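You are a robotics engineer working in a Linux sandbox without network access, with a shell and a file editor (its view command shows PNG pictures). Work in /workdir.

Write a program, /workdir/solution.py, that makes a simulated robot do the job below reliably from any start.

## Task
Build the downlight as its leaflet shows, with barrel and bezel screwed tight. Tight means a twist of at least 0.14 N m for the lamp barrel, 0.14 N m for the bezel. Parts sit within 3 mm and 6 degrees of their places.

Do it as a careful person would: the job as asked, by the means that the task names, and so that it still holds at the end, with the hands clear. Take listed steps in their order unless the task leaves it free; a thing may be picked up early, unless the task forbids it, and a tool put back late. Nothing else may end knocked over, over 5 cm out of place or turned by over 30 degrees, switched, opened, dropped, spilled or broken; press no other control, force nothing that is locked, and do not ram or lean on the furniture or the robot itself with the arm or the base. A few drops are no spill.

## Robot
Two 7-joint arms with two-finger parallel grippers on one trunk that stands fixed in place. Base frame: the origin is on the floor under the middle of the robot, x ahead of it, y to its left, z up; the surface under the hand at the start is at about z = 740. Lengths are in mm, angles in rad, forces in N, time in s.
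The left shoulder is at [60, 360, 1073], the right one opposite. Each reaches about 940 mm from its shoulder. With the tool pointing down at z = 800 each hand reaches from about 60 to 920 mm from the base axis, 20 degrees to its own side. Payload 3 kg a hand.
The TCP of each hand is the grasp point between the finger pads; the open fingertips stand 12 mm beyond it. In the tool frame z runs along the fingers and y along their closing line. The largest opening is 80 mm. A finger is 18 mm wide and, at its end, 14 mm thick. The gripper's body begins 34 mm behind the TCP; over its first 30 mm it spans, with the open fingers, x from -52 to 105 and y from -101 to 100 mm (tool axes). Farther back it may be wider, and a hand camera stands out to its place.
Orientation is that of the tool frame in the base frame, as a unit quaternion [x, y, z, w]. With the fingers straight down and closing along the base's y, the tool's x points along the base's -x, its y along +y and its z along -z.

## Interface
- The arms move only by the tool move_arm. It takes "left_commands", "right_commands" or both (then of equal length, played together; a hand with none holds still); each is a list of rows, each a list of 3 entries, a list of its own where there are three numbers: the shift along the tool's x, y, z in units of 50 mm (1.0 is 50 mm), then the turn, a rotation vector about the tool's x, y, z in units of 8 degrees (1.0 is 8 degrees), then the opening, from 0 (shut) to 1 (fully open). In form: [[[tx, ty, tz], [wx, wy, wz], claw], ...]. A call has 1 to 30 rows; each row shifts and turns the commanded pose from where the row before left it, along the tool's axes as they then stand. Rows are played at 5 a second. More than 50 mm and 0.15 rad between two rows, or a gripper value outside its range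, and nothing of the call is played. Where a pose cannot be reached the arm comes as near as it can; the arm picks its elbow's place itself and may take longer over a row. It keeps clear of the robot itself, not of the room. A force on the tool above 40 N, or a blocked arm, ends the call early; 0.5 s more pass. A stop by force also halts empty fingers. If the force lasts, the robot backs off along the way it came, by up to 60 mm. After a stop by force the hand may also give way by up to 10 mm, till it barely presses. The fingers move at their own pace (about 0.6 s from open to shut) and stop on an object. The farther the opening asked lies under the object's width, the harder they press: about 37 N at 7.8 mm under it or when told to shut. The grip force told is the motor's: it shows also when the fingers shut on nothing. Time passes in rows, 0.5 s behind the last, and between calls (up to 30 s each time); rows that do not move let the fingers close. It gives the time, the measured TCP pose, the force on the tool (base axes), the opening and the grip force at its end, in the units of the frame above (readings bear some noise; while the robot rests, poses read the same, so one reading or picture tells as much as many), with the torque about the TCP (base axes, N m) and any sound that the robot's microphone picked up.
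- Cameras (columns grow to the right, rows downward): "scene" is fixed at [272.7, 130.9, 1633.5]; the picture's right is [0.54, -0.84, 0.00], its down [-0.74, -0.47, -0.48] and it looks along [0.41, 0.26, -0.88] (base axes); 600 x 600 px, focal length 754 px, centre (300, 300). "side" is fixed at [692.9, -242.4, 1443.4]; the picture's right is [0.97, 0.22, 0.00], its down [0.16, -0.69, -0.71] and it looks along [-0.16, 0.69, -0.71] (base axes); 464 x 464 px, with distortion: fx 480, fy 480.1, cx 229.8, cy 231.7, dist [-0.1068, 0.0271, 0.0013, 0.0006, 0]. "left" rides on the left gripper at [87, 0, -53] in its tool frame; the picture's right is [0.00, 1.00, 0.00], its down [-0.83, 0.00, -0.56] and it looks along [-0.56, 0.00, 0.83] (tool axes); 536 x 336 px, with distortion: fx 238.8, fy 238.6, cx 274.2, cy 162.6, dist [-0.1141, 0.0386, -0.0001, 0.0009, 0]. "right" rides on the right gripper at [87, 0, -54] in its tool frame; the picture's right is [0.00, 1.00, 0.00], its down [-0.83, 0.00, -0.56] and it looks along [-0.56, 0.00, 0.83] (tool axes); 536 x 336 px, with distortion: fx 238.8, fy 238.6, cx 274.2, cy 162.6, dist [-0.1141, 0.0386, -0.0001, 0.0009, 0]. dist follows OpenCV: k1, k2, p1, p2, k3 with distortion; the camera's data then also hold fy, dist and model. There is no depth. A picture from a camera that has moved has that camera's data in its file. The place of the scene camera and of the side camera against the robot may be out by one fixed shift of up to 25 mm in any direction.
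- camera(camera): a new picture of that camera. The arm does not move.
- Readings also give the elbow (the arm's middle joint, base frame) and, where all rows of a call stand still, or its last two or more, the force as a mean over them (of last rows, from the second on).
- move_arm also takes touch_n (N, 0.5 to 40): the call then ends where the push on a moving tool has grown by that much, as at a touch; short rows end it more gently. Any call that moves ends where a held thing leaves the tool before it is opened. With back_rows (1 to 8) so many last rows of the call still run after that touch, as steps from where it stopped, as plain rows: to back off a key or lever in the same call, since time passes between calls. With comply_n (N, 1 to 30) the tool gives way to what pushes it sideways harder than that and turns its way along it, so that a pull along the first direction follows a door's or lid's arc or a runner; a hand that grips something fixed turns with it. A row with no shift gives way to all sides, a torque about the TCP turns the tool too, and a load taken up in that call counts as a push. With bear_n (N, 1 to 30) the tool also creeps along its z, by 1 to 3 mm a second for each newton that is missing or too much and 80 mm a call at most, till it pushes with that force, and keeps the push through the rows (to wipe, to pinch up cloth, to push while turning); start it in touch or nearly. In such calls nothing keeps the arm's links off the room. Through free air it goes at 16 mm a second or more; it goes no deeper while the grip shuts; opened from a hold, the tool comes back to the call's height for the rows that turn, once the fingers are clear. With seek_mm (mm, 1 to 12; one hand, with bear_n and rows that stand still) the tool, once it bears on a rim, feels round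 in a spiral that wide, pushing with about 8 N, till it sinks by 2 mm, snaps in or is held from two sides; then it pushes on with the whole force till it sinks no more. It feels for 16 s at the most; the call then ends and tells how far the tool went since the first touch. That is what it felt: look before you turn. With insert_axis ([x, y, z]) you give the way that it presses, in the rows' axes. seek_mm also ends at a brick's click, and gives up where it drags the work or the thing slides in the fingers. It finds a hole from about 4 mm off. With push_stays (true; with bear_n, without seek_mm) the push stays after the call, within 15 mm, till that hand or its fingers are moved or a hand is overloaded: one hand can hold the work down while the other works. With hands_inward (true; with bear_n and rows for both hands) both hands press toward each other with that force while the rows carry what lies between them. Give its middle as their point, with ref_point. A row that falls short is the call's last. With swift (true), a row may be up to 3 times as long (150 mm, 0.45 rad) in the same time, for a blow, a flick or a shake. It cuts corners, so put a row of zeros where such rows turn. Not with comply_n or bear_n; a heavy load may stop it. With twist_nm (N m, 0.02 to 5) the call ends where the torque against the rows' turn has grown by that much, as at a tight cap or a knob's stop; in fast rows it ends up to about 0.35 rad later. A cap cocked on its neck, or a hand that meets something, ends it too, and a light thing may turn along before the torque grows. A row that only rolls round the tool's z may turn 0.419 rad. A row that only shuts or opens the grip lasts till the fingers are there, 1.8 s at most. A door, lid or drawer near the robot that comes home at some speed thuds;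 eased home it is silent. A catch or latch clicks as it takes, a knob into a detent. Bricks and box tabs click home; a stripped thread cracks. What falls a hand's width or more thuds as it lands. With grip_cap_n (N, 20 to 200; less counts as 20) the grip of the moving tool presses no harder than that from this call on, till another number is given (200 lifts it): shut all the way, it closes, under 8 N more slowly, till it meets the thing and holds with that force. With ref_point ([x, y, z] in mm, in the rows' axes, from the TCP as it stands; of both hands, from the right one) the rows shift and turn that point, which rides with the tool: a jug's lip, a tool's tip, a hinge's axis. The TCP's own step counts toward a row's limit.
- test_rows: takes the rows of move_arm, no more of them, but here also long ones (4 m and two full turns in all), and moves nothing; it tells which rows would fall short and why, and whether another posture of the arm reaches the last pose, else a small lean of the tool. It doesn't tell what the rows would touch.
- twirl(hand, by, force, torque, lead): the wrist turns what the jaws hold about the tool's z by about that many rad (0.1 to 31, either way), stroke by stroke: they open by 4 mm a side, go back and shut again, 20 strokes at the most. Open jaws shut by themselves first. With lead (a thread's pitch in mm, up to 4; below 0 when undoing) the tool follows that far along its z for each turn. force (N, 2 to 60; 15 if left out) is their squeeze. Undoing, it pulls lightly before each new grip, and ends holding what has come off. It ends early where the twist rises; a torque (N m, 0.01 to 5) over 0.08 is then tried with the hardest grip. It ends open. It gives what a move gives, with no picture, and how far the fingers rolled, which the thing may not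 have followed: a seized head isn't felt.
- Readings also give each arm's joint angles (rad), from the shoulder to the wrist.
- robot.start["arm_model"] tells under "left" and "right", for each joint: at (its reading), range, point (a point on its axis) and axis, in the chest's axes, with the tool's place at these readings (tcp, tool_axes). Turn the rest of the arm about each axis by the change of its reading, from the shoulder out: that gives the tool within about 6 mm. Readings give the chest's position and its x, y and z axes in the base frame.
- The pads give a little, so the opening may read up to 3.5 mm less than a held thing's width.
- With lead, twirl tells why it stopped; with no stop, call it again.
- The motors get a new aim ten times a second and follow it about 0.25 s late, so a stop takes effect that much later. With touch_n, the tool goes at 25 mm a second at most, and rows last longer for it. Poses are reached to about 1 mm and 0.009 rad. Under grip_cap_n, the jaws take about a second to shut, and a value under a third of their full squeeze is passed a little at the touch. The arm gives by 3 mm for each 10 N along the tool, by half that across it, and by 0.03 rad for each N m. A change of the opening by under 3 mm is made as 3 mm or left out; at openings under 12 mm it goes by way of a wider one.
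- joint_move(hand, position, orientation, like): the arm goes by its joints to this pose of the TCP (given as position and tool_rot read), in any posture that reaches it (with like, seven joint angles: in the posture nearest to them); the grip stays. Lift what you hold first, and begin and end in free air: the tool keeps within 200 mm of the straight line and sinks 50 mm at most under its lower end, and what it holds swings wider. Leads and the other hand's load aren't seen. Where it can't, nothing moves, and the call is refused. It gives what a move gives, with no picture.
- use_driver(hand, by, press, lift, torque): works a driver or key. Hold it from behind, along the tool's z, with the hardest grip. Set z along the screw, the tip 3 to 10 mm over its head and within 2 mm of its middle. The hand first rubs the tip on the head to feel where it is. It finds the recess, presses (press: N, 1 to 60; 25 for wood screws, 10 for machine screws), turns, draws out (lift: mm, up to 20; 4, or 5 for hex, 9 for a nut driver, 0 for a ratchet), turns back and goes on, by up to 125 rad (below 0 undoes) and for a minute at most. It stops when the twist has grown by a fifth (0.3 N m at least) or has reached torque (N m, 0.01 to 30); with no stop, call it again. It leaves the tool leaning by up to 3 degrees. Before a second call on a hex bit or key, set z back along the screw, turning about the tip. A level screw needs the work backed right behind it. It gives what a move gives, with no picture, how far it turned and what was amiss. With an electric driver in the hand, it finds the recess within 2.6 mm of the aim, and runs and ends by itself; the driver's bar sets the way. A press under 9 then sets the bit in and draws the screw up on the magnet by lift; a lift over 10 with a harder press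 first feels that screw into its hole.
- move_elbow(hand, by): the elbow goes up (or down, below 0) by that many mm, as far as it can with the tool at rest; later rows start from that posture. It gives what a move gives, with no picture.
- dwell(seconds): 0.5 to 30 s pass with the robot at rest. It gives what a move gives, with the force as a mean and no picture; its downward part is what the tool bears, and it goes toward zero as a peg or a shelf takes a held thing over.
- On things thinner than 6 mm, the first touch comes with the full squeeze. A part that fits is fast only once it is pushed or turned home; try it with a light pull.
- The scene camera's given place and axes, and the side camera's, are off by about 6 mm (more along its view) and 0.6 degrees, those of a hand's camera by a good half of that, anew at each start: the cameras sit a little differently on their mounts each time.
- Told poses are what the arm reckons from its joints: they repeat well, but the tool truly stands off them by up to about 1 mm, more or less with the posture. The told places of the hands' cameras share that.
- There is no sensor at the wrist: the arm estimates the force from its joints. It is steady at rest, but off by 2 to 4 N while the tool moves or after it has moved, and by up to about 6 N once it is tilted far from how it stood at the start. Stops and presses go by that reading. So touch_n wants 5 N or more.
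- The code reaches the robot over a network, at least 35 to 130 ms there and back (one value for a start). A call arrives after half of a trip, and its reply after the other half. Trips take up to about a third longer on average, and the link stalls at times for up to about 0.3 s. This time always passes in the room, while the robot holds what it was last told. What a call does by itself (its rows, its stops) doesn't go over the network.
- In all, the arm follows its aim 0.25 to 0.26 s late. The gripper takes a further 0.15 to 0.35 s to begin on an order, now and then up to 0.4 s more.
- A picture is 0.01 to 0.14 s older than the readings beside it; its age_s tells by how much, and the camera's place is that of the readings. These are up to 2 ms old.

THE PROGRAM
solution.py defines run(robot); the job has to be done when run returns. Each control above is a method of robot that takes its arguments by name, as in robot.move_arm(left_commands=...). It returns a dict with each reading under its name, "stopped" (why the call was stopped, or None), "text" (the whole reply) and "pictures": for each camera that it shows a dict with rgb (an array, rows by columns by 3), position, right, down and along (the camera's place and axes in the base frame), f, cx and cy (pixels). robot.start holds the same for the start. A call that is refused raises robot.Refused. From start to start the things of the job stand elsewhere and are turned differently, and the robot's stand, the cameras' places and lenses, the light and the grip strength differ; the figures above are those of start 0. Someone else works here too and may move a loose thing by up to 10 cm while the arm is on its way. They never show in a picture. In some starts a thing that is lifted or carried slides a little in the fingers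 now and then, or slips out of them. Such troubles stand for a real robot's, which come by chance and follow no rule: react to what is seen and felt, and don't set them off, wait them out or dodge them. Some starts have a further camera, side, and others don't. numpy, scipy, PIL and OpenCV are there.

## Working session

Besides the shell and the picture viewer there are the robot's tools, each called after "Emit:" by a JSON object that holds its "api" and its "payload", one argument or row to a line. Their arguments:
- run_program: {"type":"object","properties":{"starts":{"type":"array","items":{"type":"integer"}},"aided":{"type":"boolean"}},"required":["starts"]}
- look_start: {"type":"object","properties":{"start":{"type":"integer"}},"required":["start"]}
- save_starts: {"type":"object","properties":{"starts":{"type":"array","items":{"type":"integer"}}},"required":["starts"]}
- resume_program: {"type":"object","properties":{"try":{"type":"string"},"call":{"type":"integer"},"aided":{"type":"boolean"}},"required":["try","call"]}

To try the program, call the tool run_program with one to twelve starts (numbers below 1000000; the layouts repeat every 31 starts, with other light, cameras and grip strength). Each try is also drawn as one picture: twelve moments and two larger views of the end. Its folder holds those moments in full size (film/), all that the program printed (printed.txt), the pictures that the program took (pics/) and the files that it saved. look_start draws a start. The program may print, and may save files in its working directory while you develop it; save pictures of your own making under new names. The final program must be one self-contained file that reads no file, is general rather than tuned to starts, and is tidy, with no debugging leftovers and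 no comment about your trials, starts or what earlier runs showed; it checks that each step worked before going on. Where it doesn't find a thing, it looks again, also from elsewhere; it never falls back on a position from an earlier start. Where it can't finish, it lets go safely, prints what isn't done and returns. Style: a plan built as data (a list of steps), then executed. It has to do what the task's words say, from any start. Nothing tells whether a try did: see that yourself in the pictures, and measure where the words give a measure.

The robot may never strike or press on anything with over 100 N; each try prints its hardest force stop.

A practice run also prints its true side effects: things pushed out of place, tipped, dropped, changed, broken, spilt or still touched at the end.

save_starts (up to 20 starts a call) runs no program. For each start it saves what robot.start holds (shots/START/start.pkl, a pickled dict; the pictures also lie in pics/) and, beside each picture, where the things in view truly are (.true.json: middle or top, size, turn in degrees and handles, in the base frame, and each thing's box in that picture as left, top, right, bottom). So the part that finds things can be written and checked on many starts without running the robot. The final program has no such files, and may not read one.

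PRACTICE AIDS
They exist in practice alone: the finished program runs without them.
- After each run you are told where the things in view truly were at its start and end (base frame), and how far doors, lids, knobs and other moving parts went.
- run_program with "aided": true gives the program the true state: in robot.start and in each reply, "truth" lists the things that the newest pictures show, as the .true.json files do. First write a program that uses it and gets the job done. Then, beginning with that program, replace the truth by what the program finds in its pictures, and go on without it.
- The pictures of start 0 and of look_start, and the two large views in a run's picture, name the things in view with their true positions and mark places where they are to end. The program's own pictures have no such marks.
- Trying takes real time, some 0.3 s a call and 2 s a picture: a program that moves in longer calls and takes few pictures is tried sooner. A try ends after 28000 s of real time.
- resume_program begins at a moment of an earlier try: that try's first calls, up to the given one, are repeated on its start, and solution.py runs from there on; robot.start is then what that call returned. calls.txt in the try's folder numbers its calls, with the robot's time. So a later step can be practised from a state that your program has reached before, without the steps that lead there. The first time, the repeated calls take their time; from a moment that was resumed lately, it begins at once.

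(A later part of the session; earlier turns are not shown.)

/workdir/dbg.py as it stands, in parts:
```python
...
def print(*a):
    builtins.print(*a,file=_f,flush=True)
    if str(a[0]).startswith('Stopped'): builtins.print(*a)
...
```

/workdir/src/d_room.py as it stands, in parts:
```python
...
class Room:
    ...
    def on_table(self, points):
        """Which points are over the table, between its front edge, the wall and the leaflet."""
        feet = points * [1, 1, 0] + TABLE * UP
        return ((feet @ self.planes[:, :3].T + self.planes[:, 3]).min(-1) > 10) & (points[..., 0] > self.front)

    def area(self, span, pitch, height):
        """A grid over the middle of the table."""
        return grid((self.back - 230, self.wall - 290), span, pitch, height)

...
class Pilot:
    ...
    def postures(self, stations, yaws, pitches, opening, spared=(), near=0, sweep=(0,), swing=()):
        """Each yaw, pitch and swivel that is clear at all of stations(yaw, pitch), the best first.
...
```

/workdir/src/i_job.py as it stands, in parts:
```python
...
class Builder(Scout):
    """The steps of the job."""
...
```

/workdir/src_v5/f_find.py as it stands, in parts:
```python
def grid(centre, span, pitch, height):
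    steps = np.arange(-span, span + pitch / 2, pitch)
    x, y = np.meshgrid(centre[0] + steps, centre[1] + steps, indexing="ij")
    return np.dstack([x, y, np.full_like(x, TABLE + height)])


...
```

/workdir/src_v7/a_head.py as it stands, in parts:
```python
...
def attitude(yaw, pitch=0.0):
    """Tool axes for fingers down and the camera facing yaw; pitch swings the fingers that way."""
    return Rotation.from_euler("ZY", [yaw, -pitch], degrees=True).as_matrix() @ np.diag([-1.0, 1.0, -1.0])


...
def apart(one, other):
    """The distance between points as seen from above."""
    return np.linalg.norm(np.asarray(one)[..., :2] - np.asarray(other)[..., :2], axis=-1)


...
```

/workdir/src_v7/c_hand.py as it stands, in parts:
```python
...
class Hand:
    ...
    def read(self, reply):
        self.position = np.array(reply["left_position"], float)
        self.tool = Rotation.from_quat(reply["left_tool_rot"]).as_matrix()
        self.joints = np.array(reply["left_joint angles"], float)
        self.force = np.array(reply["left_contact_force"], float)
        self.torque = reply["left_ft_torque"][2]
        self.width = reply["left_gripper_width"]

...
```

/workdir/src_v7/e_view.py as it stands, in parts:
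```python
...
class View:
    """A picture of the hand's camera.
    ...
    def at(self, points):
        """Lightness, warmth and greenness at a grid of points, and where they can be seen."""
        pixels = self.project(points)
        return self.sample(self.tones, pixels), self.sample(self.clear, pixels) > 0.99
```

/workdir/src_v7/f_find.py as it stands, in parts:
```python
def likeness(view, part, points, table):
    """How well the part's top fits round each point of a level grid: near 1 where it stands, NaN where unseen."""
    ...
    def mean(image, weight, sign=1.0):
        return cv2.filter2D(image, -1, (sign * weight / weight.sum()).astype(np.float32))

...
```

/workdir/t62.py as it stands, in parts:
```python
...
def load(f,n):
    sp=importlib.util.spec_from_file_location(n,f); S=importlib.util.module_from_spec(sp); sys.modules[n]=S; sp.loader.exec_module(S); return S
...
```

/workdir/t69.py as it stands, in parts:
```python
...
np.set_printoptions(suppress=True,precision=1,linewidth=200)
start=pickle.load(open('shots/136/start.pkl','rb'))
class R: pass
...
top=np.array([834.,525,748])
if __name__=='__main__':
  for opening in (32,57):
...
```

Emit:
{"api": "run_program", "payload": {
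  "starts": [146,147,148,149,150,151,152,153,154,155,156,157]
}}

```text
start 146: the program ran to its end; ended at 775 s after 727 calls; force stops 0; side effects: none; picture: runs/063_start146/film.png
truly, at the start (base frame, mm): heat sink middle [570.0, 485.0, 763.0], turned 1.0 degrees; led module middle [553.0, 199.0, 744.0], turned 33.0 degrees; spring clip middle [751.0, 297.0, 754.0], turned -56.0 degrees; spring clip middle [708.0, 361.0, 754.0], turned 124.0 degrees; reflector middle [577.0, 118.0, 750.0], turned 61.0 degrees; frosted lens middle [742.0, 122.0, 746.0], turned -173.0 degrees; lamp barrel middle [504.0, 300.0, 757.0], turned -110.0 degrees; bezel middle [689.0, 208.0, 750.0], turned -179.0 degrees; blue plug middle [488.0, -22.0, 746.0], turned 90.0 degrees; red plug middle [540.0, -22.0, 746.0], turned 90.0 degrees; green plug middle [592.0, -22.0, 746.0], turned 90.0 degrees; yellow plug middle [644.0, -22.0, 746.0], turned 90.0 degrees
truly, at the end (base frame, mm): heat sink middle [594.0, 357.0, 763.0], turned 20.0 degrees; led module middle [594.0, 357.0, 784.0], turned -162.0 degrees; spring clip middle [551.0, 341.0, 762.0], turned -160.0 degrees; spring clip middle [638.0, 373.0, 762.0], turned 20.0 degrees; reflector middle [594.0, 357.0, 800.0], turned -93.0 degrees; frosted lens middle [595.0, 358.0, 813.0], turned 27.0 degrees; lamp barrel middle [594.0, 357.0, 789.0], turned -3.0 degrees; bezel middle [594.0, 357.0, 811.0], turned 27.0 degrees; clip holder middle [729.0, 329.0, 748.0], turned -56.0 degrees; downlight leaflet middle [970.0, 293.0, 873.0], turned -78.0 degrees; green plug middle [592.0, -22.0, 746.0], turned 90.0 degrees; yellow plug middle [644.0, -22.0, 746.0], turned 90.0 degrees; red plug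 middle [540.0, -22.0, 746.0], turned 90.0 degrees; blue plug middle [488.0, -22.0, 746.0], turned 90.0 degrees
Step 1: look the table over.
Step 2: calibrate the hand's camera.
Step 3: give the heat sink room.
Step 4: put the first clip in.
Step 5: put the second clip in.
Step 6: set the LED module on its pins.
Step 7: set the barrel on.
Step 8: screw the barrel tight.
  Twist of 0.21 N m under a push of 25 N.
Step 9: put the reflector in.
Step 10: lay the lens on.
Step 11: set the bezel on.
Step 12: screw the bezel tight.
  Twist of 0.21 N m under a push of 25 N.
The downlight is built.

start 147: the program ran to its end; ended at 828 s after 717 calls; force stops 0; side effects: none; picture: runs/063_start147/film.png
truly, at the start (base frame, mm): heat sink middle [668.0, 263.0, 763.0], turned -34.0 degrees; led module middle [656.0, 537.0, 744.0], turned -143.0 degrees; spring clip middle [700.0, 363.0, 754.0], turned -125.0 degrees; spring clip middle [743.0, 426.0, 754.0], turned 55.0 degrees; reflector middle [459.0, 302.0, 750.0], turned 149.0 degrees; frosted lens middle [796.0, 276.0, 746.0], turned -109.0 degrees; lamp barrel middle [550.0, 331.0, 757.0], turned 41.0 degrees; bezel middle [713.0, 151.0, 750.0], turned 64.0 degrees; blue plug middle [488.0, 28.0, 746.0], turned 90.0 degrees; red plug middle [540.0, 28.0, 746.0], turned 90.0 degrees; green plug middle [592.0, 28.0, 746.0], turned 90.0 degrees; yellow plug middle [644.0, 28.0, 746.0], turned 90.0 degrees
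truly, at the end (base frame, mm): heat sink middle [673.0, 258.0, 763.0], turned 96.0 degrees; led module middle [673.0, 258.0, 784.0], turned -85.0 degrees; spring clip middle [678.0, 211.0, 762.0], turned -84.0 degrees; spring clip middle [668.0, 304.0, 762.0], turned 96.0 degrees; reflector middle [673.0, 257.0, 800.0], turned 58.0 degrees; frosted lens middle [673.0, 257.0, 813.0], turned 160.0 degrees; lamp barrel middle [673.0, 258.0, 789.0], turned 172.0 degrees; bezel middle [673.0, 258.0, 811.0], turned -21.0 degrees; clip holder middle [721.0, 394.0, 748.0], turned -125.0 degrees; yellow plug middle [644.0, 28.0, 746.0], turned 90.0 degrees; downlight leaflet middle [970.0, 360.0, 873.0], turned -91.0 degrees; green plug middle [592.0, 28.0, 746.0], turned 90.0 degrees; red plug middle [540.0, 28.0, 746.0], turned 90.0 degrees; blue plug middle [488.0, 28.0, 746.0], turned 90.0 degrees; brown mailer left inner wall middle [593.0, -527.0, 741.0], turned to 0.0 degrees (shut 90.0, open 0.0)
truly, parts that move: brown mailer left inner wall turns from 90 (shut) to 0 (open) degrees: 0 at the start, 0 to 0 on the way, 0 at the end
Step 1: look the table over.
Step 2: calibrate the hand's camera.
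Step 3: give the heat sink room.
Step 4: put the first clip in.
Step 5: put the second clip in.
Step 6: set the LED module on its pins.
Step 7: set the barrel on.
Step 8: screw the barrel tight.
  Twist of 0.14 N m under a push of 25 N.
  Twist of 0.23 N m under a push of 27 N.
Step 9: put the reflector in.
Step 10: lay the lens on.
Step 11: set the bezel on.
Step 12: screw the bezel tight.
  Twist of 0.21 N m under a push of 25 N.
The downlight is built.

start 148: the program ran to its end; ended at 948 s after 833 calls; force stops 0; side effects: none; picture: runs/063_start148/film.png
truly, at the start (base frame, mm): heat sink middle [567.0, 479.0, 763.0], turned 126.0 degrees; led module middle [477.0, 433.0, 744.0], turned 34.0 degrees; spring clip middle [672.0, 373.0, 754.0], turned -97.0 degrees; spring clip middle [681.0, 449.0, 754.0], turned 83.0 degrees; reflector middle [562.0, 354.0, 750.0], turned -144.0 degrees; frosted lens middle [513.0, 228.0, 746.0], turned 157.0 degrees; lamp barrel middle [629.0, 186.0, 757.0], turned 101.0 degrees; bezel middle [683.0, 282.0, 750.0], turned -151.0 degrees; red plug middle [490.0, 28.0, 746.0], turned 90.0 degrees; blue plug middle [438.0, 28.0, 746.0], turned 90.0 degrees; green plug middle [542.0, 28.0, 746.0], turned 90.0 degrees; yellow plug middle [594.0, 28.0, 746.0], turned 90.0 degrees
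truly, at the end (base frame, mm): heat sink middle [482.0, 315.0, 763.0], turned -132.0 degrees; led module middle [482.0, 315.0, 784.0], turned -134.0 degrees; spring clip middle [451.0, 281.0, 762.0], turned -132.0 degrees; spring clip middle [513.0, 350.0, 762.0], turned 48.0 degrees; reflector middle [482.0, 315.0, 800.0], turned 120.0 degrees; frosted lens middle [481.0, 314.0, 813.0], turned 60.0 degrees; lamp barrel middle [482.0, 315.0, 789.0], turned -90.0 degrees; bezel middle [482.0, 315.0, 811.0], turned 113.0 degrees; clip holder middle [676.0, 411.0, 748.0], turned -97.0 degrees; red plug middle [490.0, 28.0, 746.0], turned 90.0 degrees; blue plug middle [438.0, 28.0, 746.0], turned 90.0 degrees; green plug middle [542.0, 28.0, 746.0], turned 90.0 degrees; yellow plug middle [594.0, 28.0, 746.0], turned 90.0 degrees; downlight leaflet middle [875.0, 282.0, 873.0], turned -96.0 degrees; brown mailer left inner wall middle [543.0, -527.0, 741.0], turned to 0.0 degrees (shut 90.0, open 0.0); brown mailer left wall top middle [543.0, -564.0, 741.0], turned to 0.0 degrees (shut 90.0, open 0.0)
truly, parts that move: socket lid turns from 0 (shut) to 115 (open) degrees: -0 at the start, -0 to -0 on the way, -0 at the end; brown mailer left inner wall turns from 90 (shut) to 0 (open) degrees: 0 at the start, 0 to 0 on the way, 0 at the end; brown mailer left wall top turns from 90 (shut) to 0 (open) degrees: 0 at the start, 0 to 0 on the way, 0 at the end
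Step 1: look the table over.
Step 2: calibrate the hand's camera.
Step 3: give the heat sink room.
Step 4: put the first clip in.
Step 5: put the second clip in.
  Looking again: the second clip slips out of the fingers.
  Looking again: the second clip slips out of the fingers.
Step 6: set the LED module on its pins.
Step 7: set the barrel on.
Step 8: screw the barrel tight.
  Twist of 0.23 N m under a push of 25 N.
Step 9: put the reflector in.
Step 10: lay the lens on.
Step 11: set the bezel on.
Step 12: screw the bezel tight.
  Twist of 0.21 N m under a push of 25 N.
The downlight is built.

start 149: the program ran to its end; ended at 694 s after 653 calls; force stops 0; side effects: none; picture: runs/063_start149/film.png
truly, at the start (base frame, mm): heat sink middle [636.0, 271.0, 763.0], turned 32.0 degrees; led module middle [586.0, 579.0, 744.0], turned 21.0 degrees; spring clip middle [667.0, 373.0, 754.0], turned -130.0 degrees; spring clip middle [716.0, 432.0, 754.0], turned 50.0 degrees; reflector middle [544.0, 297.0, 750.0], turned 72.0 degrees; frosted lens middle [661.0, 158.0, 746.0], turned -48.0 degrees; lamp barrel middle [563.0, 373.0, 757.0], turned -123.0 degrees; bezel middle [471.0, 201.0, 750.0], turned -22.0 degrees; green plug middle [542.0, 78.0, 746.0], turned 90.0 degrees; red plug middle [490.0, 78.0, 746.0], turned 90.0 degrees; yellow plug middle [594.0, 78.0, 746.0], turned 90.0 degrees; blue plug middle [438.0, 78.0, 746.0], turned 90.0 degrees; clip holder middle [692.0, 402.0, 748.0], turned -130.0 degrees
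truly, at the end (base frame, mm): heat sink middle [645.0, 259.0, 763.0], turned -156.0 degrees; led module middle [645.0, 258.0, 784.0], turned -156.0 degrees; spring clip middle [688.0, 278.0, 762.0], turned 24.0 degrees; spring clip middle [603.0, 240.0, 762.0], turned -156.0 degrees; reflector middle [646.0, 259.0, 800.0], turned -18.0 degrees; frosted lens middle [646.0, 258.0, 813.0], turned -139.0 degrees; lamp barrel middle [645.0, 259.0, 789.0], turned 48.0 degrees; bezel middle [645.0, 259.0, 811.0], turned -115.0 degrees; clip holder middle [692.0, 402.0, 748.0], turned -130.0 degrees; yellow plug middle [594.0, 78.0, 746.0], turned 90.0 degrees; green plug middle [542.0, 78.0, 746.0], turned 90.0 degrees; downlight leaflet middle [916.0, 361.0, 873.0], turned -99.0 degrees; red plug middle [490.0, 78.0, 746.0], turned 90.0 degrees; blue plug middle [438.0, 78.0, 746.0], turned 90.0 degrees; brown mailer left inner wall middle [543.0, -477.0, 741.0], turned to 0.0 degrees (shut 90.0, open 0.0); brown mailer left wall top middle [543.0, -514.0, 741.0], turned to 0.0 degrees (shut 90.0, open 0.0)
truly, parts that move: brown mailer left inner wall turns from 90 (shut) to 0 (open) degrees: 0 at the start, 0 to 0 on the way, 0 at the end; socket lid turns from 0 (shut) to 115 (open) degrees: -0 at the start, -0 to -0 on the way, -0 at the end; brown mailer left wall top turns from 90 (shut) to 0 (open) degrees: 0 at the start, 0 to 0 on the way, 0 at the end
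Step 1: look the table over.
Step 2: calibrate the hand's camera.
Step 3: give the heat sink room.
Step 4: put the first clip in.
Step 5: put the second clip in.
Step 6: set the LED module on its pins.
Step 7: set the barrel on.
Step 8: screw the barrel tight.
  Twist of 0.26 N m under a push of 25 N.
Step 9: put the reflector in.
Step 10: lay the lens on.
Step 11: set the bezel on.
Step 12: screw the bezel tight.
  Twist of 0.19 N m under a push of 25 N.
The downlight is built.

start 150: the program ran to its end; ended at 759 s after 674 calls; force stops 0; side effects: none; picture: runs/063_start150/film.png
truly, at the start (base frame, mm): heat sink middle [519.0, 395.0, 763.0], turned -19.0 degrees; led module middle [416.0, 364.0, 744.0], turned -86.0 degrees; spring clip middle [657.0, 280.0, 754.0], turned -99.0 degrees; spring clip middle [668.0, 356.0, 754.0], turned 81.0 degrees; reflector middle [411.0, 42.0, 750.0], turned 80.0 degrees; frosted lens middle [665.0, 92.0, 746.0], turned -126.0 degrees; lamp barrel middle [535.0, 98.0, 757.0], turned -117.0 degrees; bezel middle [514.0, 263.0, 750.0], turned 51.0 degrees; yellow plug middle [544.0, -22.0, 746.0], turned 90.0 degrees; green plug middle [492.0, -22.0, 746.0], turned 90.0 degrees; red plug middle [440.0, -22.0, 746.0], turned 90.0 degrees; wiring chart middle [907.0, -215.0, 933.0], turned -90.0 degrees; blue plug middle [388.0, -22.0, 746.0], turned 90.0 degrees; clip holder middle [663.0, 318.0, 748.0], turned -99.0 degrees
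truly, at the end (base frame, mm): heat sink middle [524.0, 372.0, 763.0], turned 144.0 degrees; led module middle [524.0, 373.0, 784.0], turned 143.0 degrees; spring clip middle [562.0, 345.0, 762.0], turned -36.0 degrees; spring clip middle [487.0, 400.0, 762.0], turned 144.0 degrees; reflector middle [524.0, 372.0, 800.0], turned -19.0 degrees; frosted lens middle [524.0, 373.0, 813.0], turned 136.0 degrees; lamp barrel middle [524.0, 372.0, 789.0], turned 46.0 degrees; bezel middle [524.0, 372.0, 811.0], turned -47.0 degrees; clip holder middle [662.0, 318.0, 748.0], turned -99.0 degrees; downlight leaflet middle [844.0, 296.0, 873.0], turned -97.0 degrees; brown mailer left inner wall middle [493.0, -577.0, 741.0], turned to 0.0 degrees (shut 90.0, open 0.0); socket lid middle [672.0, -555.0, 794.0], turned to -0.0 degrees (shut 0.0, open 115.0); yellow plug middle [544.0, -22.0, 746.0], turned 90.0 degrees
truly, parts that move: brown mailer left inner wall turns from 90 (shut) to 0 (open) degrees: 0 at the start, 0 to 0 on the way, 0 at the end; socket lid turns from 0 (shut) to 115 (open) degrees: -0 at the start, -0 to -0 on the way, -0 at the end
Step 1: look the table over.
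Step 2: calibrate the hand's camera.
Step 3: give the heat sink room.
Step 4: put the first clip in.
Step 5: put the second clip in.
Step 6: set the LED module on its pins.
Step 7: set the barrel on.
Step 8: screw the barrel tight.
  Twist of 0.23 N m under a push of 25 N.
Step 9: put the reflector in.
Step 10: lay the lens on.
Step 11: set the bezel on.
Step 12: screw the bezel tight.
  Twist of 0.19 N m under a push of 25 N.
The downlight is built.

start 151: the program ran to its end; ended at 1035 s after 999 calls; force stops 1, the hardest at 40 N; side effects: none; picture: runs/063_start151/film.png
truly, at the start (base frame, mm): heat sink middle [552.0, 110.0, 763.0], turned -23.0 degrees; led module middle [708.0, 275.0, 744.0], turned -147.0 degrees; spring clip middle [644.0, 402.0, 754.0], turned -111.0 degrees; spring clip middle [672.0, 474.0, 754.0], turned 69.0 degrees; reflector middle [711.0, 125.0, 750.0], turned 31.0 degrees; frosted lens middle [518.0, 459.0, 746.0], turned -24.0 degrees; lamp barrel middle [631.0, 292.0, 757.0], turned 12.0 degrees; bezel middle [505.0, 205.0, 750.0], turned -57.0 degrees; red plug middle [490.0, -22.0, 746.0], turned 90.0 degrees; blue plug middle [438.0, -22.0, 746.0], turned 90.0 degrees; green plug middle [542.0, -22.0, 746.0], turned 90.0 degrees; yellow plug middle [594.0, -22.0, 746.0], turned 90.0 degrees; clip holder middle [658.0, 438.0, 748.0], turned -111.0 degrees
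truly, at the end (base frame, mm): heat sink middle [555.0, 303.0, 763.0], turned 34.0 degrees; led module middle [555.0, 303.0, 784.0], turned 33.0 degrees; spring clip middle [517.0, 277.0, 762.0], turned -146.0 degrees; spring clip middle [594.0, 329.0, 762.0], turned 34.0 degrees; reflector middle [555.0, 303.0, 800.0], turned -111.0 degrees; frosted lens middle [555.0, 302.0, 813.0], turned -167.0 degrees; lamp barrel middle [555.0, 303.0, 789.0], turned 138.0 degrees; bezel middle [555.0, 303.0, 811.0], turned 162.0 degrees; clip holder middle [658.0, 438.0, 748.0], turned -111.0 degrees; downlight leaflet middle [904.0, 252.0, 873.0], turned -84.0 degrees; green plug middle [542.0, -22.0, 746.0], turned 90.0 degrees; yellow plug middle [594.0, -22.0, 746.0], turned 90.0 degrees; red plug middle [490.0, -22.0, 746.0], turned 90.0 degrees; blue plug middle [438.0, -22.0, 746.0], turned 90.0 degrees; brown mailer left inner wall middle [543.0, -577.0, 741.0], turned to 0.0 degrees (shut 90.0, open 0.0)
truly, parts that move: brown mailer left inner wall turns from 90 (shut) to 0 (open) degrees: 0 at the start, 0 to 0 on the way, 0 at the end
Step 1: look the table over.
Step 2: calibrate the hand's camera.
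Step 3: give the heat sink room.
  Looking again: the heat sink slips out of the fingers.
  Looking again: the heat sink slips out of the fingers.
Step 4: put the first clip in.
Step 5: put the second clip in.
Step 6: set the LED module on its pins.
  Looking again: the LED module does not go on as it is held.
  Looking again: the LED module is not where it was.
Step 7: set the barrel on.
Step 8: screw the barrel tight.
  Twist of 0.24 N m under a push of 25 N.
Step 9: put the reflector in.
Step 10: lay the lens on.
Step 11: set the bezel on.
Step 12: screw the bezel tight.
  Twist of 0.24 N m under a push of 25 N.
The downlight is built.

start 152: the program ran to its end; ended at 826 s after 763 calls; force stops 0; side effects: none; picture: runs/063_start152/film.png
truly, at the start (base frame, mm): heat sink middle [613.0, 220.0, 763.0], turned 21.0 degrees; led module middle [810.0, 357.0, 744.0], turned -138.0 degrees; spring clip middle [685.0, 297.0, 754.0], turned -84.0 degrees; spring clip middle [677.0, 373.0, 754.0], turned 96.0 degrees; reflector middle [535.0, 98.0, 750.0], turned 124.0 degrees; frosted lens middle [532.0, 321.0, 746.0], turned -52.0 degrees; lamp barrel middle [601.0, 422.0, 757.0], turned 37.0 degrees; bezel middle [720.0, 181.0, 750.0], turned 135.0 degrees; green plug middle [642.0, -22.0, 746.0], turned 90.0 degrees; yellow plug middle [694.0, -22.0, 746.0], turned 90.0 degrees; red plug middle [590.0, -22.0, 746.0], turned 90.0 degrees; blue plug middle [538.0, -22.0, 746.0], turned 90.0 degrees; clip holder middle [681.0, 335.0, 748.0], turned -84.0 degrees
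truly, at the end (base frame, mm): heat sink middle [596.0, 216.0, 763.0], turned -137.0 degrees; led module middle [596.0, 216.0, 784.0], turned 43.0 degrees; spring clip middle [630.0, 248.0, 762.0], turned 43.0 degrees; spring clip middle [562.0, 184.0, 762.0], turned -137.0 degrees; reflector middle [596.0, 216.0, 800.0], turned 27.0 degrees; frosted lens middle [596.0, 217.0, 813.0], turned -152.0 degrees; lamp barrel middle [596.0, 216.0, 789.0], turned 163.0 degrees; bezel middle [596.0, 216.0, 811.0], turned 37.0 degrees; clip holder middle [681.0, 335.0, 748.0], turned -84.0 degrees; red plug middle [590.0, -22.0, 746.0], turned 90.0 degrees; green plug middle [642.0, -22.0, 746.0], turned 90.0 degrees; blue plug middle [538.0, -22.0, 746.0], turned 90.0 degrees; yellow plug middle [694.0, -22.0, 746.0], turned 90.0 degrees; downlight leaflet middle [1008.0, 302.0, 873.0], turned -101.0 degrees
Step 1: look the table over.
Step 2: calibrate the hand's camera.
Step 3: give the heat sink room.
  Looking again: the heat sink slips out of the fingers.
Step 4: put the first clip in.
Step 5: put the second clip in.
Step 6: set the LED module on its pins.
Step 7: set the barrel on.
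Step 8: screw the barrel tight.
  Twist of 0.11 N m under a push of 25 N.
  Twist of 0.30 N m under a push of 27 N.
Step 9: put the reflector in.
Step 10: lay the lens on.
Step 11: set the bezel on.
Step 12: screw the bezel tight.
  Twist of 0.28 N m under a push of 25 N.
The downlight is built.

start 153: the program ran to its end; ended at 791 s after 746 calls; force stops 0; side effects: none; picture: runs/063_start153/film.png
truly, at the start (base frame, mm): heat sink middle [699.0, 375.0, 763.0], turned -85.0 degrees; led module middle [751.0, 139.0, 744.0], turned 98.0 degrees; spring clip middle [785.0, 346.0, 754.0], turned -87.0 degrees; spring clip middle [782.0, 423.0, 754.0], turned 93.0 degrees; reflector middle [588.0, 343.0, 750.0], turned -137.0 degrees; frosted lens middle [764.0, 236.0, 746.0], turned -83.0 degrees; lamp barrel middle [557.0, 237.0, 757.0], turned 118.0 degrees; bezel middle [648.0, 474.0, 750.0], turned 122.0 degrees; blue plug middle [538.0, -22.0, 746.0], turned 90.0 degrees; red plug middle [590.0, -22.0, 746.0], turned 90.0 degrees; green plug middle [642.0, -22.0, 746.0], turned 90.0 degrees
truly, at the end (base frame, mm): heat sink middle [702.0, 376.0, 763.0], turned 94.0 degrees; led module middle [701.0, 376.0, 784.0], turned -86.0 degrees; spring clip middle [705.0, 330.0, 762.0], turned -86.0 degrees; spring clip middle [698.0, 422.0, 762.0], turned 94.0 degrees; reflector middle [702.0, 376.0, 800.0], turned 135.0 degrees; frosted lens middle [701.0, 377.0, 813.0], turned -171.0 degrees; lamp barrel middle [702.0, 376.0, 789.0], turned -63.0 degrees; bezel middle [702.0, 376.0, 811.0], turned 33.0 degrees; clip holder middle [783.0, 384.0, 748.0], turned -88.0 degrees; downlight leaflet middle [981.0, 243.0,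 873.0], turned -97.0 degrees
Step 1: look the table over.
Step 2: calibrate the hand's camera.
Step 3: give the heat sink room.
Step 4: put the first clip in.
Step 5: put the second clip in.
Step 6: set the LED module on its pins.
Step 7: set the barrel on.
Step 8: screw the barrel tight.
  Twist of 0.29 N m under a push of 25 N.
Step 9: put the reflector in.
Step 10: lay the lens on.
  Looking again: the lens slips out of the fingers.
Step 11: set the bezel on.
Step 12: screw the bezel tight.
  Twist of 0.20 N m under a push of 25 N.
The downlight is built.

start 154: the program ran to its end; ended at 862 s after 784 calls; force stops 0; side effects: none; picture: runs/063_start154/film.png
truly, at the start (base frame, mm): heat sink middle [509.0, 160.0, 763.0], turned -104.0 degrees; led module middle [674.0, 197.0, 744.0], turned -75.0 degrees; spring clip middle [752.0, 274.0, 754.0], turned -99.0 degrees; spring clip middle [764.0, 350.0, 754.0], turned 81.0 degrees; reflector middle [660.0, 96.0, 750.0], turned 74.0 degrees; frosted lens middle [566.0, 307.0, 746.0], turned -63.0 degrees; lamp barrel middle [501.0, 445.0, 757.0], turned -85.0 degrees; bezel middle [716.0, 479.0, 750.0], turned -158.0 degrees; blue plug middle [488.0, 28.0, 746.0], turned 90.0 degrees; red plug middle [540.0, 28.0, 746.0], turned 90.0 degrees; green plug middle [592.0, 28.0, 746.0], turned 90.0 degrees; yellow plug middle [644.0, 28.0, 746.0], turned 90.0 degrees
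truly, at the end (base frame, mm): heat sink middle [525.0, 187.0, 763.0], turned 69.0 degrees; led module middle [526.0, 188.0, 784.0], turned 68.0 degrees; spring clip middle [543.0, 231.0, 762.0], turned 69.0 degrees; spring clip middle [508.0, 144.0, 762.0], turned -111.0 degrees; reflector middle [526.0, 188.0, 800.0], turned -58.0 degrees; frosted lens middle [526.0, 188.0, 813.0], turned 159.0 degrees; lamp barrel middle [525.0, 187.0, 789.0], turned 43.0 degrees; bezel middle [525.0, 187.0, 811.0], turned 59.0 degrees; red plug middle [540.0, 28.0, 746.0], turned 90.0 degrees; blue plug middle [488.0, 28.0, 746.0], turned 90.0 degrees; green plug middle [592.0, 28.0, 746.0], turned 90.0 degrees; yellow plug middle [644.0, 28.0, 746.0], turned 90.0 degrees; clip holder middle [758.0, 312.0, 748.0], turned -99.0 degrees; downlight leaflet middle [926.0, 343.0, 873.0], turned -94.0 degrees; brown mailer left inner wall middle [593.0, -527.0, 741.0], turned to 0.0 degrees (shut 90.0, open 0.0)
truly, parts that move: brown mailer left inner wall turns from 90 (shut) to 0 (open) degrees: 0 at the start, 0 to 0 on the way, 0 at the end
Step 1: look the table over.
Step 2: calibrate the hand's camera.
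Step 3: give the heat sink room.
Step 4: put the first clip in.
Step 5: put the second clip in.
Step 6: set the LED module on its pins.
Step 7: set the barrel on.
Step 8: screw the barrel tight.
  Twist of 0.21 N m under a push of 25 N.
Step 9: put the reflector in.
Step 10: lay the lens on.
Step 11: set the bezel on.
Step 12: screw the bezel tight.
  Twist of 0.21 N m under a push of 25 N.
The downlight is built.

start 155: the program ran to its end; ended at 886 s after 817 calls; force stops 0; side effects: none; picture: runs/063_start155/film.png
truly, at the start (base frame, mm): heat sink middle [665.0, 472.0, 763.0], turned 162.0 degrees; led module middle [472.0, 288.0, 744.0], turned 71.0 degrees; spring clip middle [653.0, 325.0, 754.0], turned -87.0 degrees; spring clip middle [649.0, 401.0, 754.0], turned 93.0 degrees; reflector middle [666.0, 232.0, 750.0], turned 140.0 degrees; frosted lens middle [566.0, 97.0, 746.0], turned -16.0 degrees; lamp barrel middle [508.0, 489.0, 757.0], turned 157.0 degrees; bezel middle [575.0, 291.0, 750.0], turned 90.0 degrees; green plug middle [492.0, -22.0, 746.0], turned 90.0 degrees; red plug middle [440.0, -22.0, 746.0], turned 90.0 degrees; yellow plug middle [544.0, -22.0, 746.0], turned 90.0 degrees; blue plug middle [388.0, -22.0, 746.0], turned 90.0 degrees
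truly, at the end (base frame, mm): heat sink middle [445.0, 334.0, 763.0], turned -177.0 degrees; led module middle [445.0, 334.0, 784.0], turned -178.0 degrees; spring clip middle [398.0, 332.0, 762.0], turned -177.0 degrees; spring clip middle [491.0, 337.0, 762.0], turned 3.0 degrees; reflector middle [444.0, 334.0, 800.0], turned -1.0 degrees; frosted lens middle [444.0, 335.0, 813.0], turned -158.0 degrees; lamp barrel middle [445.0, 334.0, 789.0], turned 159.0 degrees; bezel middle [445.0, 334.0, 811.0], turned -57.0 degrees; clip holder middle [651.0, 363.0, 748.0], turned -88.0 degrees; downlight leaflet middle [832.0, 264.0, 873.0], turned -91.0 degrees; red plug middle [440.0, -22.0, 746.0], turned 90.0 degrees; green plug middle [492.0, -22.0, 746.0], turned 90.0 degrees; blue plug middle [388.0, -22.0, 746.0], turned 90.0 degrees; yellow plug middle [544.0, -22.0, 746.0], turned 90.0 degrees; brown mailer left inner wall middle [493.0, -577.0, 741.0], turned to 0.0 degrees (shut 90.0, open 0.0); socket lid middle [672.0, -555.0, 794.0], turned to -0.0 degrees (shut 0.0, open 115.0)
truly, parts that move: brown mailer left inner wall turns from 90 (shut) to 0 (open) degrees: 0 at the start, 0 to 0 on the way, 0 at the end; socket lid turns from 0 (shut) to 115 (open) degrees: -0 at the start, -0 to -0 on the way, -0 at the end
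Step 1: look the table over.
Step 2: calibrate the hand's camera.
Step 3: give the heat sink room.
Step 4: put the first clip in.
  Looking again: the first clip does not sit in its pocket.
Step 5: put the second clip in.
Step 6: set the LED module on its pins.
Step 7: set the barrel on.
Step 8: screw the barrel tight.
  Twist of 0.21 N m under a push of 25 N.
Step 9: put the reflector in.
Step 10: lay the lens on.
Step 11: set the bezel on.
Step 12: screw the bezel tight.
  Twist of 0.19 N m under a push of 25 N.
The downlight is built.

start 156: the program ran to its end; ended at 492 s after 406 calls; force stops 0; side effects: none; picture: runs/063_start156/film.png
truly, at the start (base frame, mm): heat sink middle [562.0, 192.0, 763.0], turned -54.0 degrees; led module middle [585.0, 308.0, 744.0], turned -151.0 degrees; spring clip middle [750.0, 498.0, 754.0], turned -63.0 degrees; spring clip middle [715.0, 567.0, 754.0], turned 117.0 degrees; reflector middle [519.0, 330.0, 750.0], turned 87.0 degrees; frosted lens middle [775.0, 351.0, 746.0], turned -76.0 degrees; lamp barrel middle [634.0, 445.0, 757.0], turned -132.0 degrees; bezel middle [782.0, 256.0, 750.0], turned -163.0 degrees; blue plug middle [538.0, 78.0, 746.0], turned 90.0 degrees; red plug middle [590.0, 78.0, 746.0], turned 90.0 degrees; green plug middle [642.0, 78.0, 746.0], turned 90.0 degrees; yellow plug middle [694.0, 78.0, 746.0], turned 90.0 degrees
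truly, at the end (base frame, mm): heat sink middle [671.0, 291.0, 763.0], turned -89.0 degrees; led module middle [671.0, 290.0, 784.0], turned -89.0 degrees; spring clip middle [672.0, 244.0, 762.0], turned -89.0 degrees; spring clip middle [670.0, 337.0, 762.0], turned 91.0 degrees; reflector middle [519.0, 330.0, 750.0], turned 87.0 degrees; frosted lens middle [775.0, 351.0, 746.0], turned -76.0 degrees; lamp barrel middle [614.0, 520.0, 757.0], turned 159.0 degrees; bezel middle [782.0, 256.0, 750.0], turned -163.0 degrees; downlight leaflet middle [1006.0, 375.0, 873.0], turned -83.0 degrees; yellow plug middle [694.0, 78.0, 746.0], turned 90.0 degrees; green plug middle [642.0, 78.0, 746.0], turned 90.0 degrees; red plug middle [590.0, 78.0, 746.0], turned 90.0 degrees; clip holder middle [733.0, 533.0, 748.0], turned -63.0 degrees; blue plug middle [538.0, 78.0, 746.0], turned 90.0 degrees; brown mailer left inner wall middle [643.0, -477.0, 741.0], turned to 0.0 degrees (shut 90.0, open 0.0); brown mailer left front ear middle [556.0, -566.0, 741.0], turned to -0.0 degrees (shut 90.0, open 0.0)
truly, parts that move: brown mailer left inner wall turns from 90 (shut) to 0 (open) degrees: 0 at the start, 0 to 0 on the way, 0 at the end; brown mailer left wall top turns from 90 (shut) to 0 (open) degrees: 0 at the start, 0 to 0 on the way, 0 at the end; brown mailer left front ear turns from 90 (shut) to 0 (open) degrees: -0 at the start, -0 to -0 on the way, -0 at the end
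Step 1: look the table over.
Step 2: calibrate the hand's camera.
Step 3: give the heat sink room.
  Looking again: the heat sink slips out of the fingers.
Step 4: put the first clip in.
Step 5: put the second clip in.
Step 6: set the LED module on its pins.
Step 7: set the barrel on.
  Looking again: the barrel slips out of the fingers.
  Looking again: the barrel is not between the fingers.
  Looking again: the barrel is not between the fingers.
  Looking again: the barrel is not between the fingers.
  Looking again: the barrel is not between the fingers.
  Looking again: the barrel is not between the fingers.
  Looking again: the barrel is not between the fingers.
  Looking again: the barrel is not between the fingers.
Stopped: the barrel is not between the fingers. Not done: set the barrel on; screw the barrel tight; put the reflector in; lay the lens on; set the bezel on; screw the bezel tight.

start 157: the program ran to its end; ended at 841 s after 764 calls; force stops 0; side effects: none; picture: runs/063_start157/film.png
truly, at the start (base frame, mm): heat sink middle [634.0, 307.0, 763.0], turned -150.0 degrees; led module middle [641.0, 227.0, 744.0], turned 75.0 degrees; spring clip middle [778.0, 339.0, 754.0], turned -57.0 degrees; spring clip middle [737.0, 404.0, 754.0], turned 123.0 degrees; reflector middle [607.0, 58.0, 750.0], turned 119.0 degrees; frosted lens middle [735.0, 175.0, 746.0], turned -84.0 degrees; lamp barrel middle [492.0, 272.0, 757.0], turned 101.0 degrees; bezel middle [708.0, 77.0, 750.0], turned 153.0 degrees; green plug middle [592.0, -22.0, 746.0], turned 90.0 degrees; red plug middle [540.0, -22.0, 746.0], turned 90.0 degrees; yellow plug middle [644.0, -22.0, 746.0], turned 90.0 degrees; blue plug middle [488.0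, -22.0, 746.0], turned 90.0 degrees
truly, at the end (base frame, mm): heat sink middle [640.0, 300.0, 763.0], turned -125.0 degrees; led module middle [639.0, 301.0, 784.0], turned 54.0 degrees; spring clip middle [667.0, 338.0, 762.0], turned 55.0 degrees; spring clip middle [613.0, 262.0, 762.0], turned -125.0 degrees; reflector middle [640.0, 300.0, 800.0], turned -13.0 degrees; frosted lens middle [638.0, 301.0, 813.0], turned 143.0 degrees; lamp barrel middle [640.0, 300.0, 789.0], turned 126.0 degrees; bezel middle [640.0, 300.0, 811.0], turned 20.0 degrees; clip holder middle [757.0, 371.0, 748.0], turned -57.0 degrees; downlight leaflet middle [960.0, 279.0, 873.0], turned -89.0 degrees; yellow plug middle [644.0, -22.0, 746.0], turned 90.0 degrees; green plug middle [592.0, -22.0, 746.0], turned 90.0 degrees; red plug middle [540.0, -22.0, 746.0], turned 90.0 degrees; blue plug middle [488.0, -22.0, 746.0], turned 90.0 degrees
Step 1: look the table over.
Step 2: calibrate the hand's camera.
Step 3: give the heat sink room.
Step 4: put the first clip in.
Step 5: put the second clip in.
Step 6: set the LED module on its pins.
  Looking again: the LED module is not where it was.
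Step 7: set the barrel on.
Step 8: screw the barrel tight.
  Twist of 0.16 N m under a push of 25 N.
  Twist of 0.16 N m under a push of 27 N.
  Twist of 0.24 N m under a push of 29 N.
Step 9: put the reflector in.
Step 10: lay the lens on.
Step 11: set the bezel on.
Step 12: screw the bezel tight.
  Twist of 0.12 N m under a push of 25 N.
  Twist of 0.23 N m under a push of 27 N.
The downlight is built.
```

```bash
cd /workdir && python3 - <<'EOF'
from PIL import Image
import glob,json
fs=sorted(glob.glob('runs/063_start156/pics/*_left.png'))
print([f.split('/')[-1][:3] for f in fs[-75:]])
EOF
grep -n camera runs/063_start156/calls.txt | awk '{printf "%s ",$1}' | sed 's/:[0-9]*//g' | tr ' ' '\n' | tail -75 | tr '\n' ' '; echo; sed -n 225,275p runs/063_start156/calls.txt | awk '{printf "%s:%s:%s ",$1,$2,substr($4,1,4)}'
```

```text
['027', '030', '033', '038', '040', '046', '053', '058', '061', '064', '068', '073', '075', '081', '108', '110', '115', '117', '128', '130', '153', '156', '160', '162', '172', '175', '201', '203', '206', '208', '214', '219', '221', '223', '237', '243', '245', '249', '251', '257', '264', '269', '272', '275', '279', '292', '296', '299', '302', '306', '319', '323', '326', '329', '333', '346', '350', '353', '356', '360', '373', '378', '381', '384', '387', '400', '404', '407', '411', '414', '427', '431', '434', '437', '440']
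23 26 28 32 34 39 45 49 51 54 57 61 63 68 91 93 97 99 108 110 131 133 137 139 148 150 174 176 179 181 186 191 193 195 208 213 215 219 221 226 233 237 240 243 246 258 262 265 268 271 283 287 290 293 296 308 312 315 318 321 334 338 341 344 347 359 363 366 369 372 384 388 391 394 397 
225:242.2:move 226:242.3:came 227:243.4:move 228:244.8:move 229:245.5:move 230:246.9:move 231:248.6:join 232:249.9:join 233:250.0:came 234:251.5:join 235:253.0:join 236:254.5:join 237:254.5:came 238:257.6:join 239:259.0:join 240:259.0:came 241:261.6:join 242:263.5:join 243:263.5:came 244:265.4:join 245:267.2:join 246:267.2:came 247:269.5:move 248:271.2:join 249:272.8:join 250:273.6:move 251:276.5:move 252:277.7:move 253:279.1:move 254:280.6:move 255:282.4:move 256:283.4:move 257:284.9:join 258:285.0:came 259:286.5:join 260:288.0:join 261:289.5:join 262:289.5:came 263:291.8:join 264:293.2:join 265:293.3:came 266:295.1:join 267:297.0:join 268:297.0:came 269:298.9:join 270:300.7:join 271:300.7:came 272:302.7:move 273:304.4:join 274:306.0:join 275:306.8:move 
```

```bash
cd /workdir && python3 - <<'EOF'
from PIL import Image
ns=['237','251','257','269','272','275','279','292','440']
W=Image.new('RGB',(536*3,336*3))
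for i,n in enumerate(ns): W.paste(Image.open(f'runs/063_start156/pics/{n}_left.png'),(536*(i%3),336*(i//3)))
W.save('pics/v.png')
EOF
```

```text
(no output)
```

View /workdir/pics/v.png

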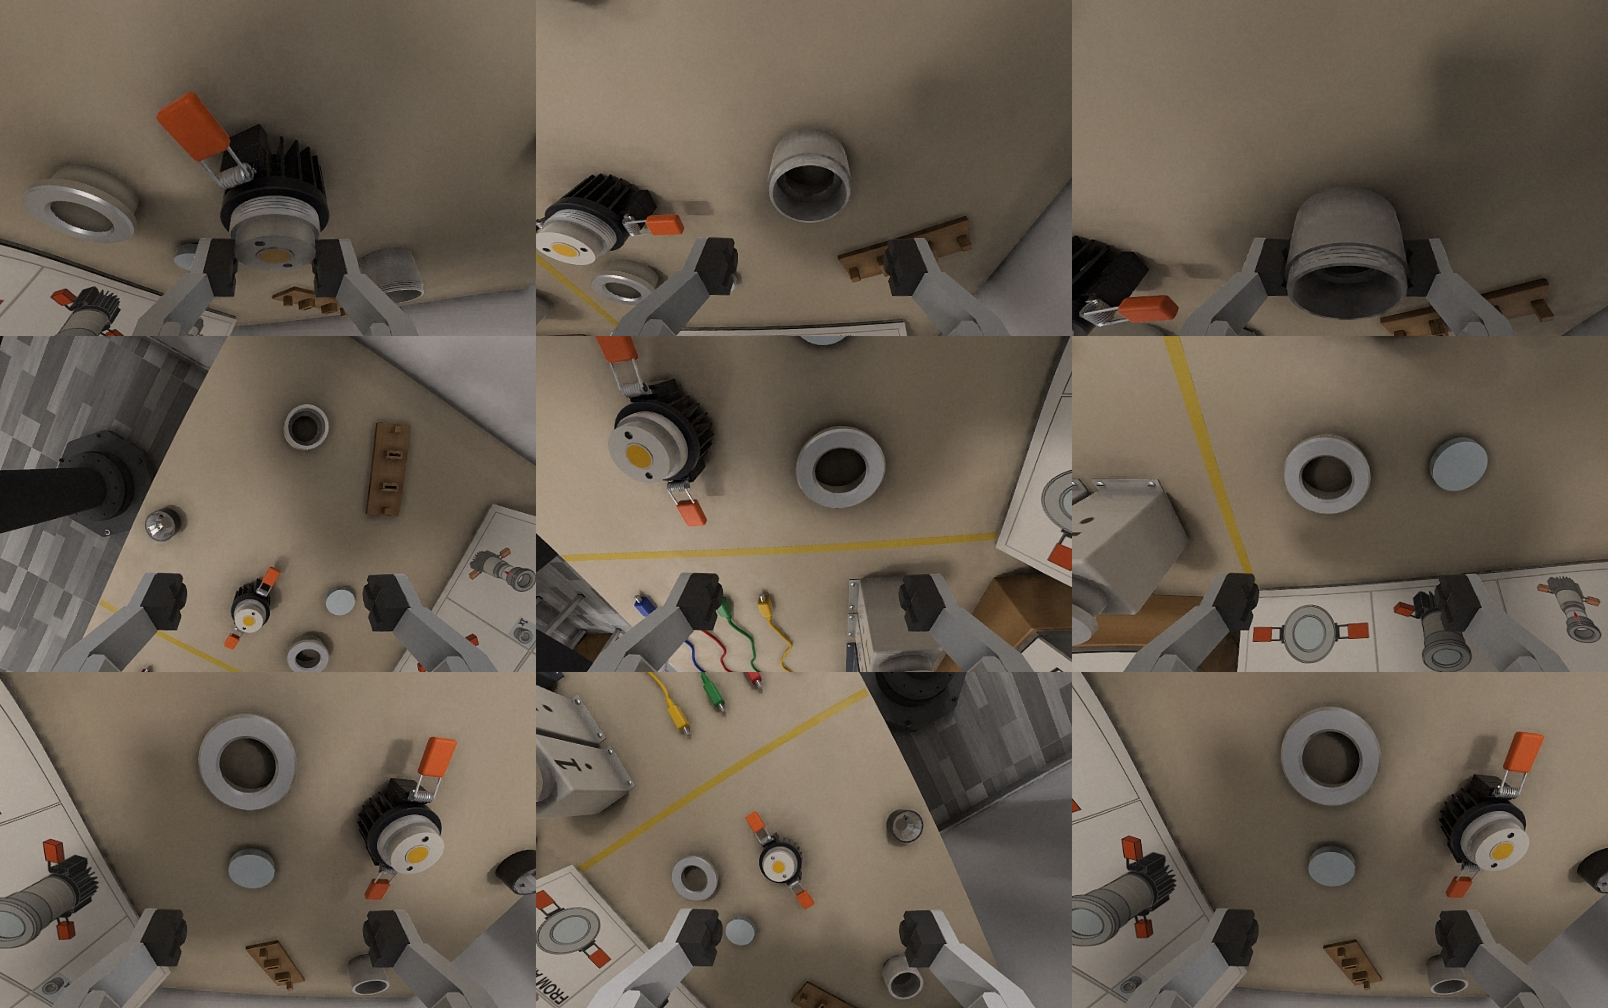

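```bash
cd /workdir && cat runs/063_start156/pics/269_left.json | head -c 600; echo; sed -n 1,22p src/f_find.py; cat > t72.py <<'EOF'
import sys,pickle,numpy as np,types,os,json,cv2
src=''.join(open(f'src/{f}').read() for f in sorted(os.listdir('src')) if f.endswith('.py'))
S=types.ModuleType('S'); sys.modules['S']=S; exec(src,S.__dict__)
np.set_printoptions(suppress=True,precision=2,linewidth=200)
start=pickle.load(open('shots/136/start.pkl','rb'))
class R: pass
r=R(); r.start=start
b=S.Builder(r); room=b.room; room.wall,room.back,room.front=644.,910.,478.
sl=np.tan(np.radians(-7)); off=room.back-sl*(room.wall-285); lf=np.r_[np.array([-1,sl])/np.hypot(1,sl)*np.cos(S.LEAFLET_LEAN),np.sin(S.LEAFLET_LEAN)]
room.planes=np.array([[0,-1,0,room.wall],[*lf,-lf@[off,0,S.TABLE]-8]])
def view(n,run='063_start156'):
    p=json.load(open(f'runs/{run}/pics/{n}_left.json')); p['rgb']=cv2.imread(f'runs/{run}/pics/{n}_left.png')[...,::-1]
    return S.View(p,np.zeros(3),80,b.eye.mount)
import glob
names=[f.split('/')[-1][:3] for f in sorted(glob.glob('runs/063_start156/pics/*_left.png'))]
v0=view(names[1]); t,s=v0.at(S.grid((580,320),100,4,0)); b.eye.table=np.median(t[s],0)
if __name__=='__main__':
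  print(names[names.index('257'):][:12])
  views=[view(n) for n in sys.argv[1:]]
  spots={'barrel':(614,520),'bezel':(782,256),'reflector':(519,330),'lens':(775,351)}
  for part in (S.BEZEL,S.BARREL,S.REFLECTOR,S.LENS):
    points=room.area(350,1.5,part.top)
    scores=np.array([S.likeness(v,part,points,b.eye.table) for v in views]); seen=np.isfinite(scores)
    peaks=S.ndimage.maximum_filter(np.nan_to_num(scores,nan=-9),(1,9,9))
    agreed=S.ndimage.uniform_filter((peaks*seen).sum(0)/(seen.sum(0)+0.3),5)*room.on_table(points)
    print(part.name,{k:(round(agreed[S.apart(points,np.array(p))<25].max(),2),int(seen[:,S.apart(points,np.array(p))<2].mean(1).sum())) for k,p in spots.items()})
EOF
python3 - <<'EOF'
import json,glob
for f in sorted(glob.glob('/workdir/runs/063_start156/pics/*_left.json'))[-38:-20]:
    print(f[-13:-10],[round(x) for x in json.load(open(f))['position']],end='; ')
EOF
```

```text
{"position": [603.2, 469.1, 1040.4], "right": [0.8682, 0.4962, -0.0021], "down": [0.4901, -0.8569, 0.1599], "along": [0.0775, -0.1399, -0.9871], "f": 238.8, "cx": 274.2, "cy": 162.6, "fy": 238.6, "dist": [-0.1141, 0.0386, -0.0001, 0.0009, 0], "model": "radial", "age_s": 0.041}
def likeness(view, part, points, table):
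    """How well the part's top fits round each point of a level grid: near 1 where it stands, NaN where unseen."""
    pitch = points[1, 0, 0] - points[0, 0, 0]
    tones, seen = view.at(points)
    steps = np.arange(-int(34 / pitch), int(34 / pitch) + 1) * pitch
    x, y = np.meshgrid(steps, steps, indexing="ij")
    radius, angle = np.hypot(x, y), np.arctan2(y, x)

    def mean(image, weight, sign=1.0):
        return cv2.filter2D(image, -1, (sign * weight / weight.sum()).astype(np.float32))

    down, across = (cv2.Sobel(tones, -1, *way) / (8 * pitch) for way in ((0, 1), (1, 0)))
    energy = (down ** 2 + across ** 2).sum(-1) + 0.02 ** 2
    rims = sum(np.exp(-(radius - rim) ** 2 / 2) for rim in part.rims)
    score = (mean(seen * (down ** 2 - across ** 2).sum(-1) / energy, rims, np.cos(2 * angle))
             + mean(seen * 2 * (down * across).sum(-1) / energy, rims, np.sin(2 * angle)))
    if part.rings and seen.any():
        light = np.where(seen, tones[..., 0], np.median(tones[seen, 0]))
        light -= cv2.medianBlur((light * 45).astype(np.uint8), int(50 / pitch) * 2 + 1) / np.float32(45)
        for (inner, outer), *limits in part.rings:
            ring = (radius >= inner) & (radius <= outer)
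            for image, (low, high), weight in zip((light, tones[..., 1] - table[1]), limits, (2, 5)):
249 [548, 443, 932]; 251 [548, 443, 873]; 257 [548, 443, 818]; 264 [602, 240, 1040]; 269 [603, 469, 1040]; 272 [768, 329, 903]; 275 [702, 268, 903]; 279 [769, 206, 902]; 292 [603, 240, 1040]; 296 [604, 469, 1040]; 299 [774, 331, 903]; 302 [706, 271, 903]; 306 [774, 209, 902]; 319 [602, 239, 1040]; 323 [603, 469, 1040]; 326 [773, 331, 903]; 329 [706, 269, 902]; 333 [773, 208, 902]; 
```

```bash
cd /workdir && python3 t72.py 264 269; cat > t73.py <<'EOF'
from t72 import *
for wall,back in ((544,735),(544,800),(544,862),(544,928),(644,780),(644,910),(594,880)):
    room.wall,room.back=wall,back
    room.planes=np.array([[0,-1,0,room.wall],[*lf,-lf@[back-sl*(wall-285),0,S.TABLE]-8]])
    out=[]
    for bk,wl,yaw in S.CORNERS+S.SIDES:
        o=''
        for pitch,h,d in ((-25,300,0),(-25,260,0),(-25,300,40),(-12,280,40)):
            st=lambda yaw,pitch:[[room.back-bk-d,room.wall-wl,S.TABLE+h]-S.attitude(yaw,pitch)@S.CAMERA]
            p=b.pilot.postures(st,[yaw,yaw/2,0],[pitch],80,near=yaw)
            o+='-' if not len(p) else 'Y' if p[0,0]==yaw else 'y'
        out.append(o)
    print(wall,back,out)
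EOF
python3 t73.py
```

```text
['257', '264', '269', '272', '275', '279', '292', '296', '299', '302', '306', '319']
bezel {'barrel': (np.float64(0.54), 1), 'bezel': (np.float64(0.31), 0), 'reflector': (np.float64(-0.14), 2), 'lens': (np.float64(0.0), 0)}
barrel {'barrel': (np.float64(0.71), 1), 'bezel': (np.float64(0.45), 0), 'reflector': (np.float64(0.36), 2), 'lens': (np.float64(0.0), 0)}
reflector {'barrel': (np.float64(0.33), 1), 'bezel': (np.float64(0.36), 1), 'reflector': (np.float64(0.65), 2), 'lens': (np.float64(0.0), 0)}
lens {'barrel': (np.float64(-1.18), 1), 'bezel': (np.float64(0.0), 1), 'reflector': (np.float64(-0.26), 2), 'lens': (np.float64(0.6), 0)}
544 735 ['YYYY', 'YYYY', 'YYYY', 'YYYy', 'YYYY', 'YYYY', 'YYYY']
544 800 ['YYYY', 'YYYY', 'YYYY', 'YYYY', 'YYYY', 'YYYY', 'YYYY']
544 862 ['YYYY', 'YYYY', 'YYYY', 'YYYY', 'YYYY', 'YYYY', 'YYYY']
544 928 ['--YY', '--YY', 'YYYY', 'YYYY', 'YYYY', '--YY', 'YYYY']
644 780 ['YYYY', 'YYYY', 'YYYY', 'YYYY', 'YYYY', 'YYYY', 'YYYY']
644 910 ['-YYY', '-YYY', 'YYYY', 'YYYY', 'YYYY', 'YYYY', 'YYYY']
594 880 ['YYYY', 'YYYY', 'YYYY', 'YYYY', 'YYYY', 'YYYY', 'YYYY']
```

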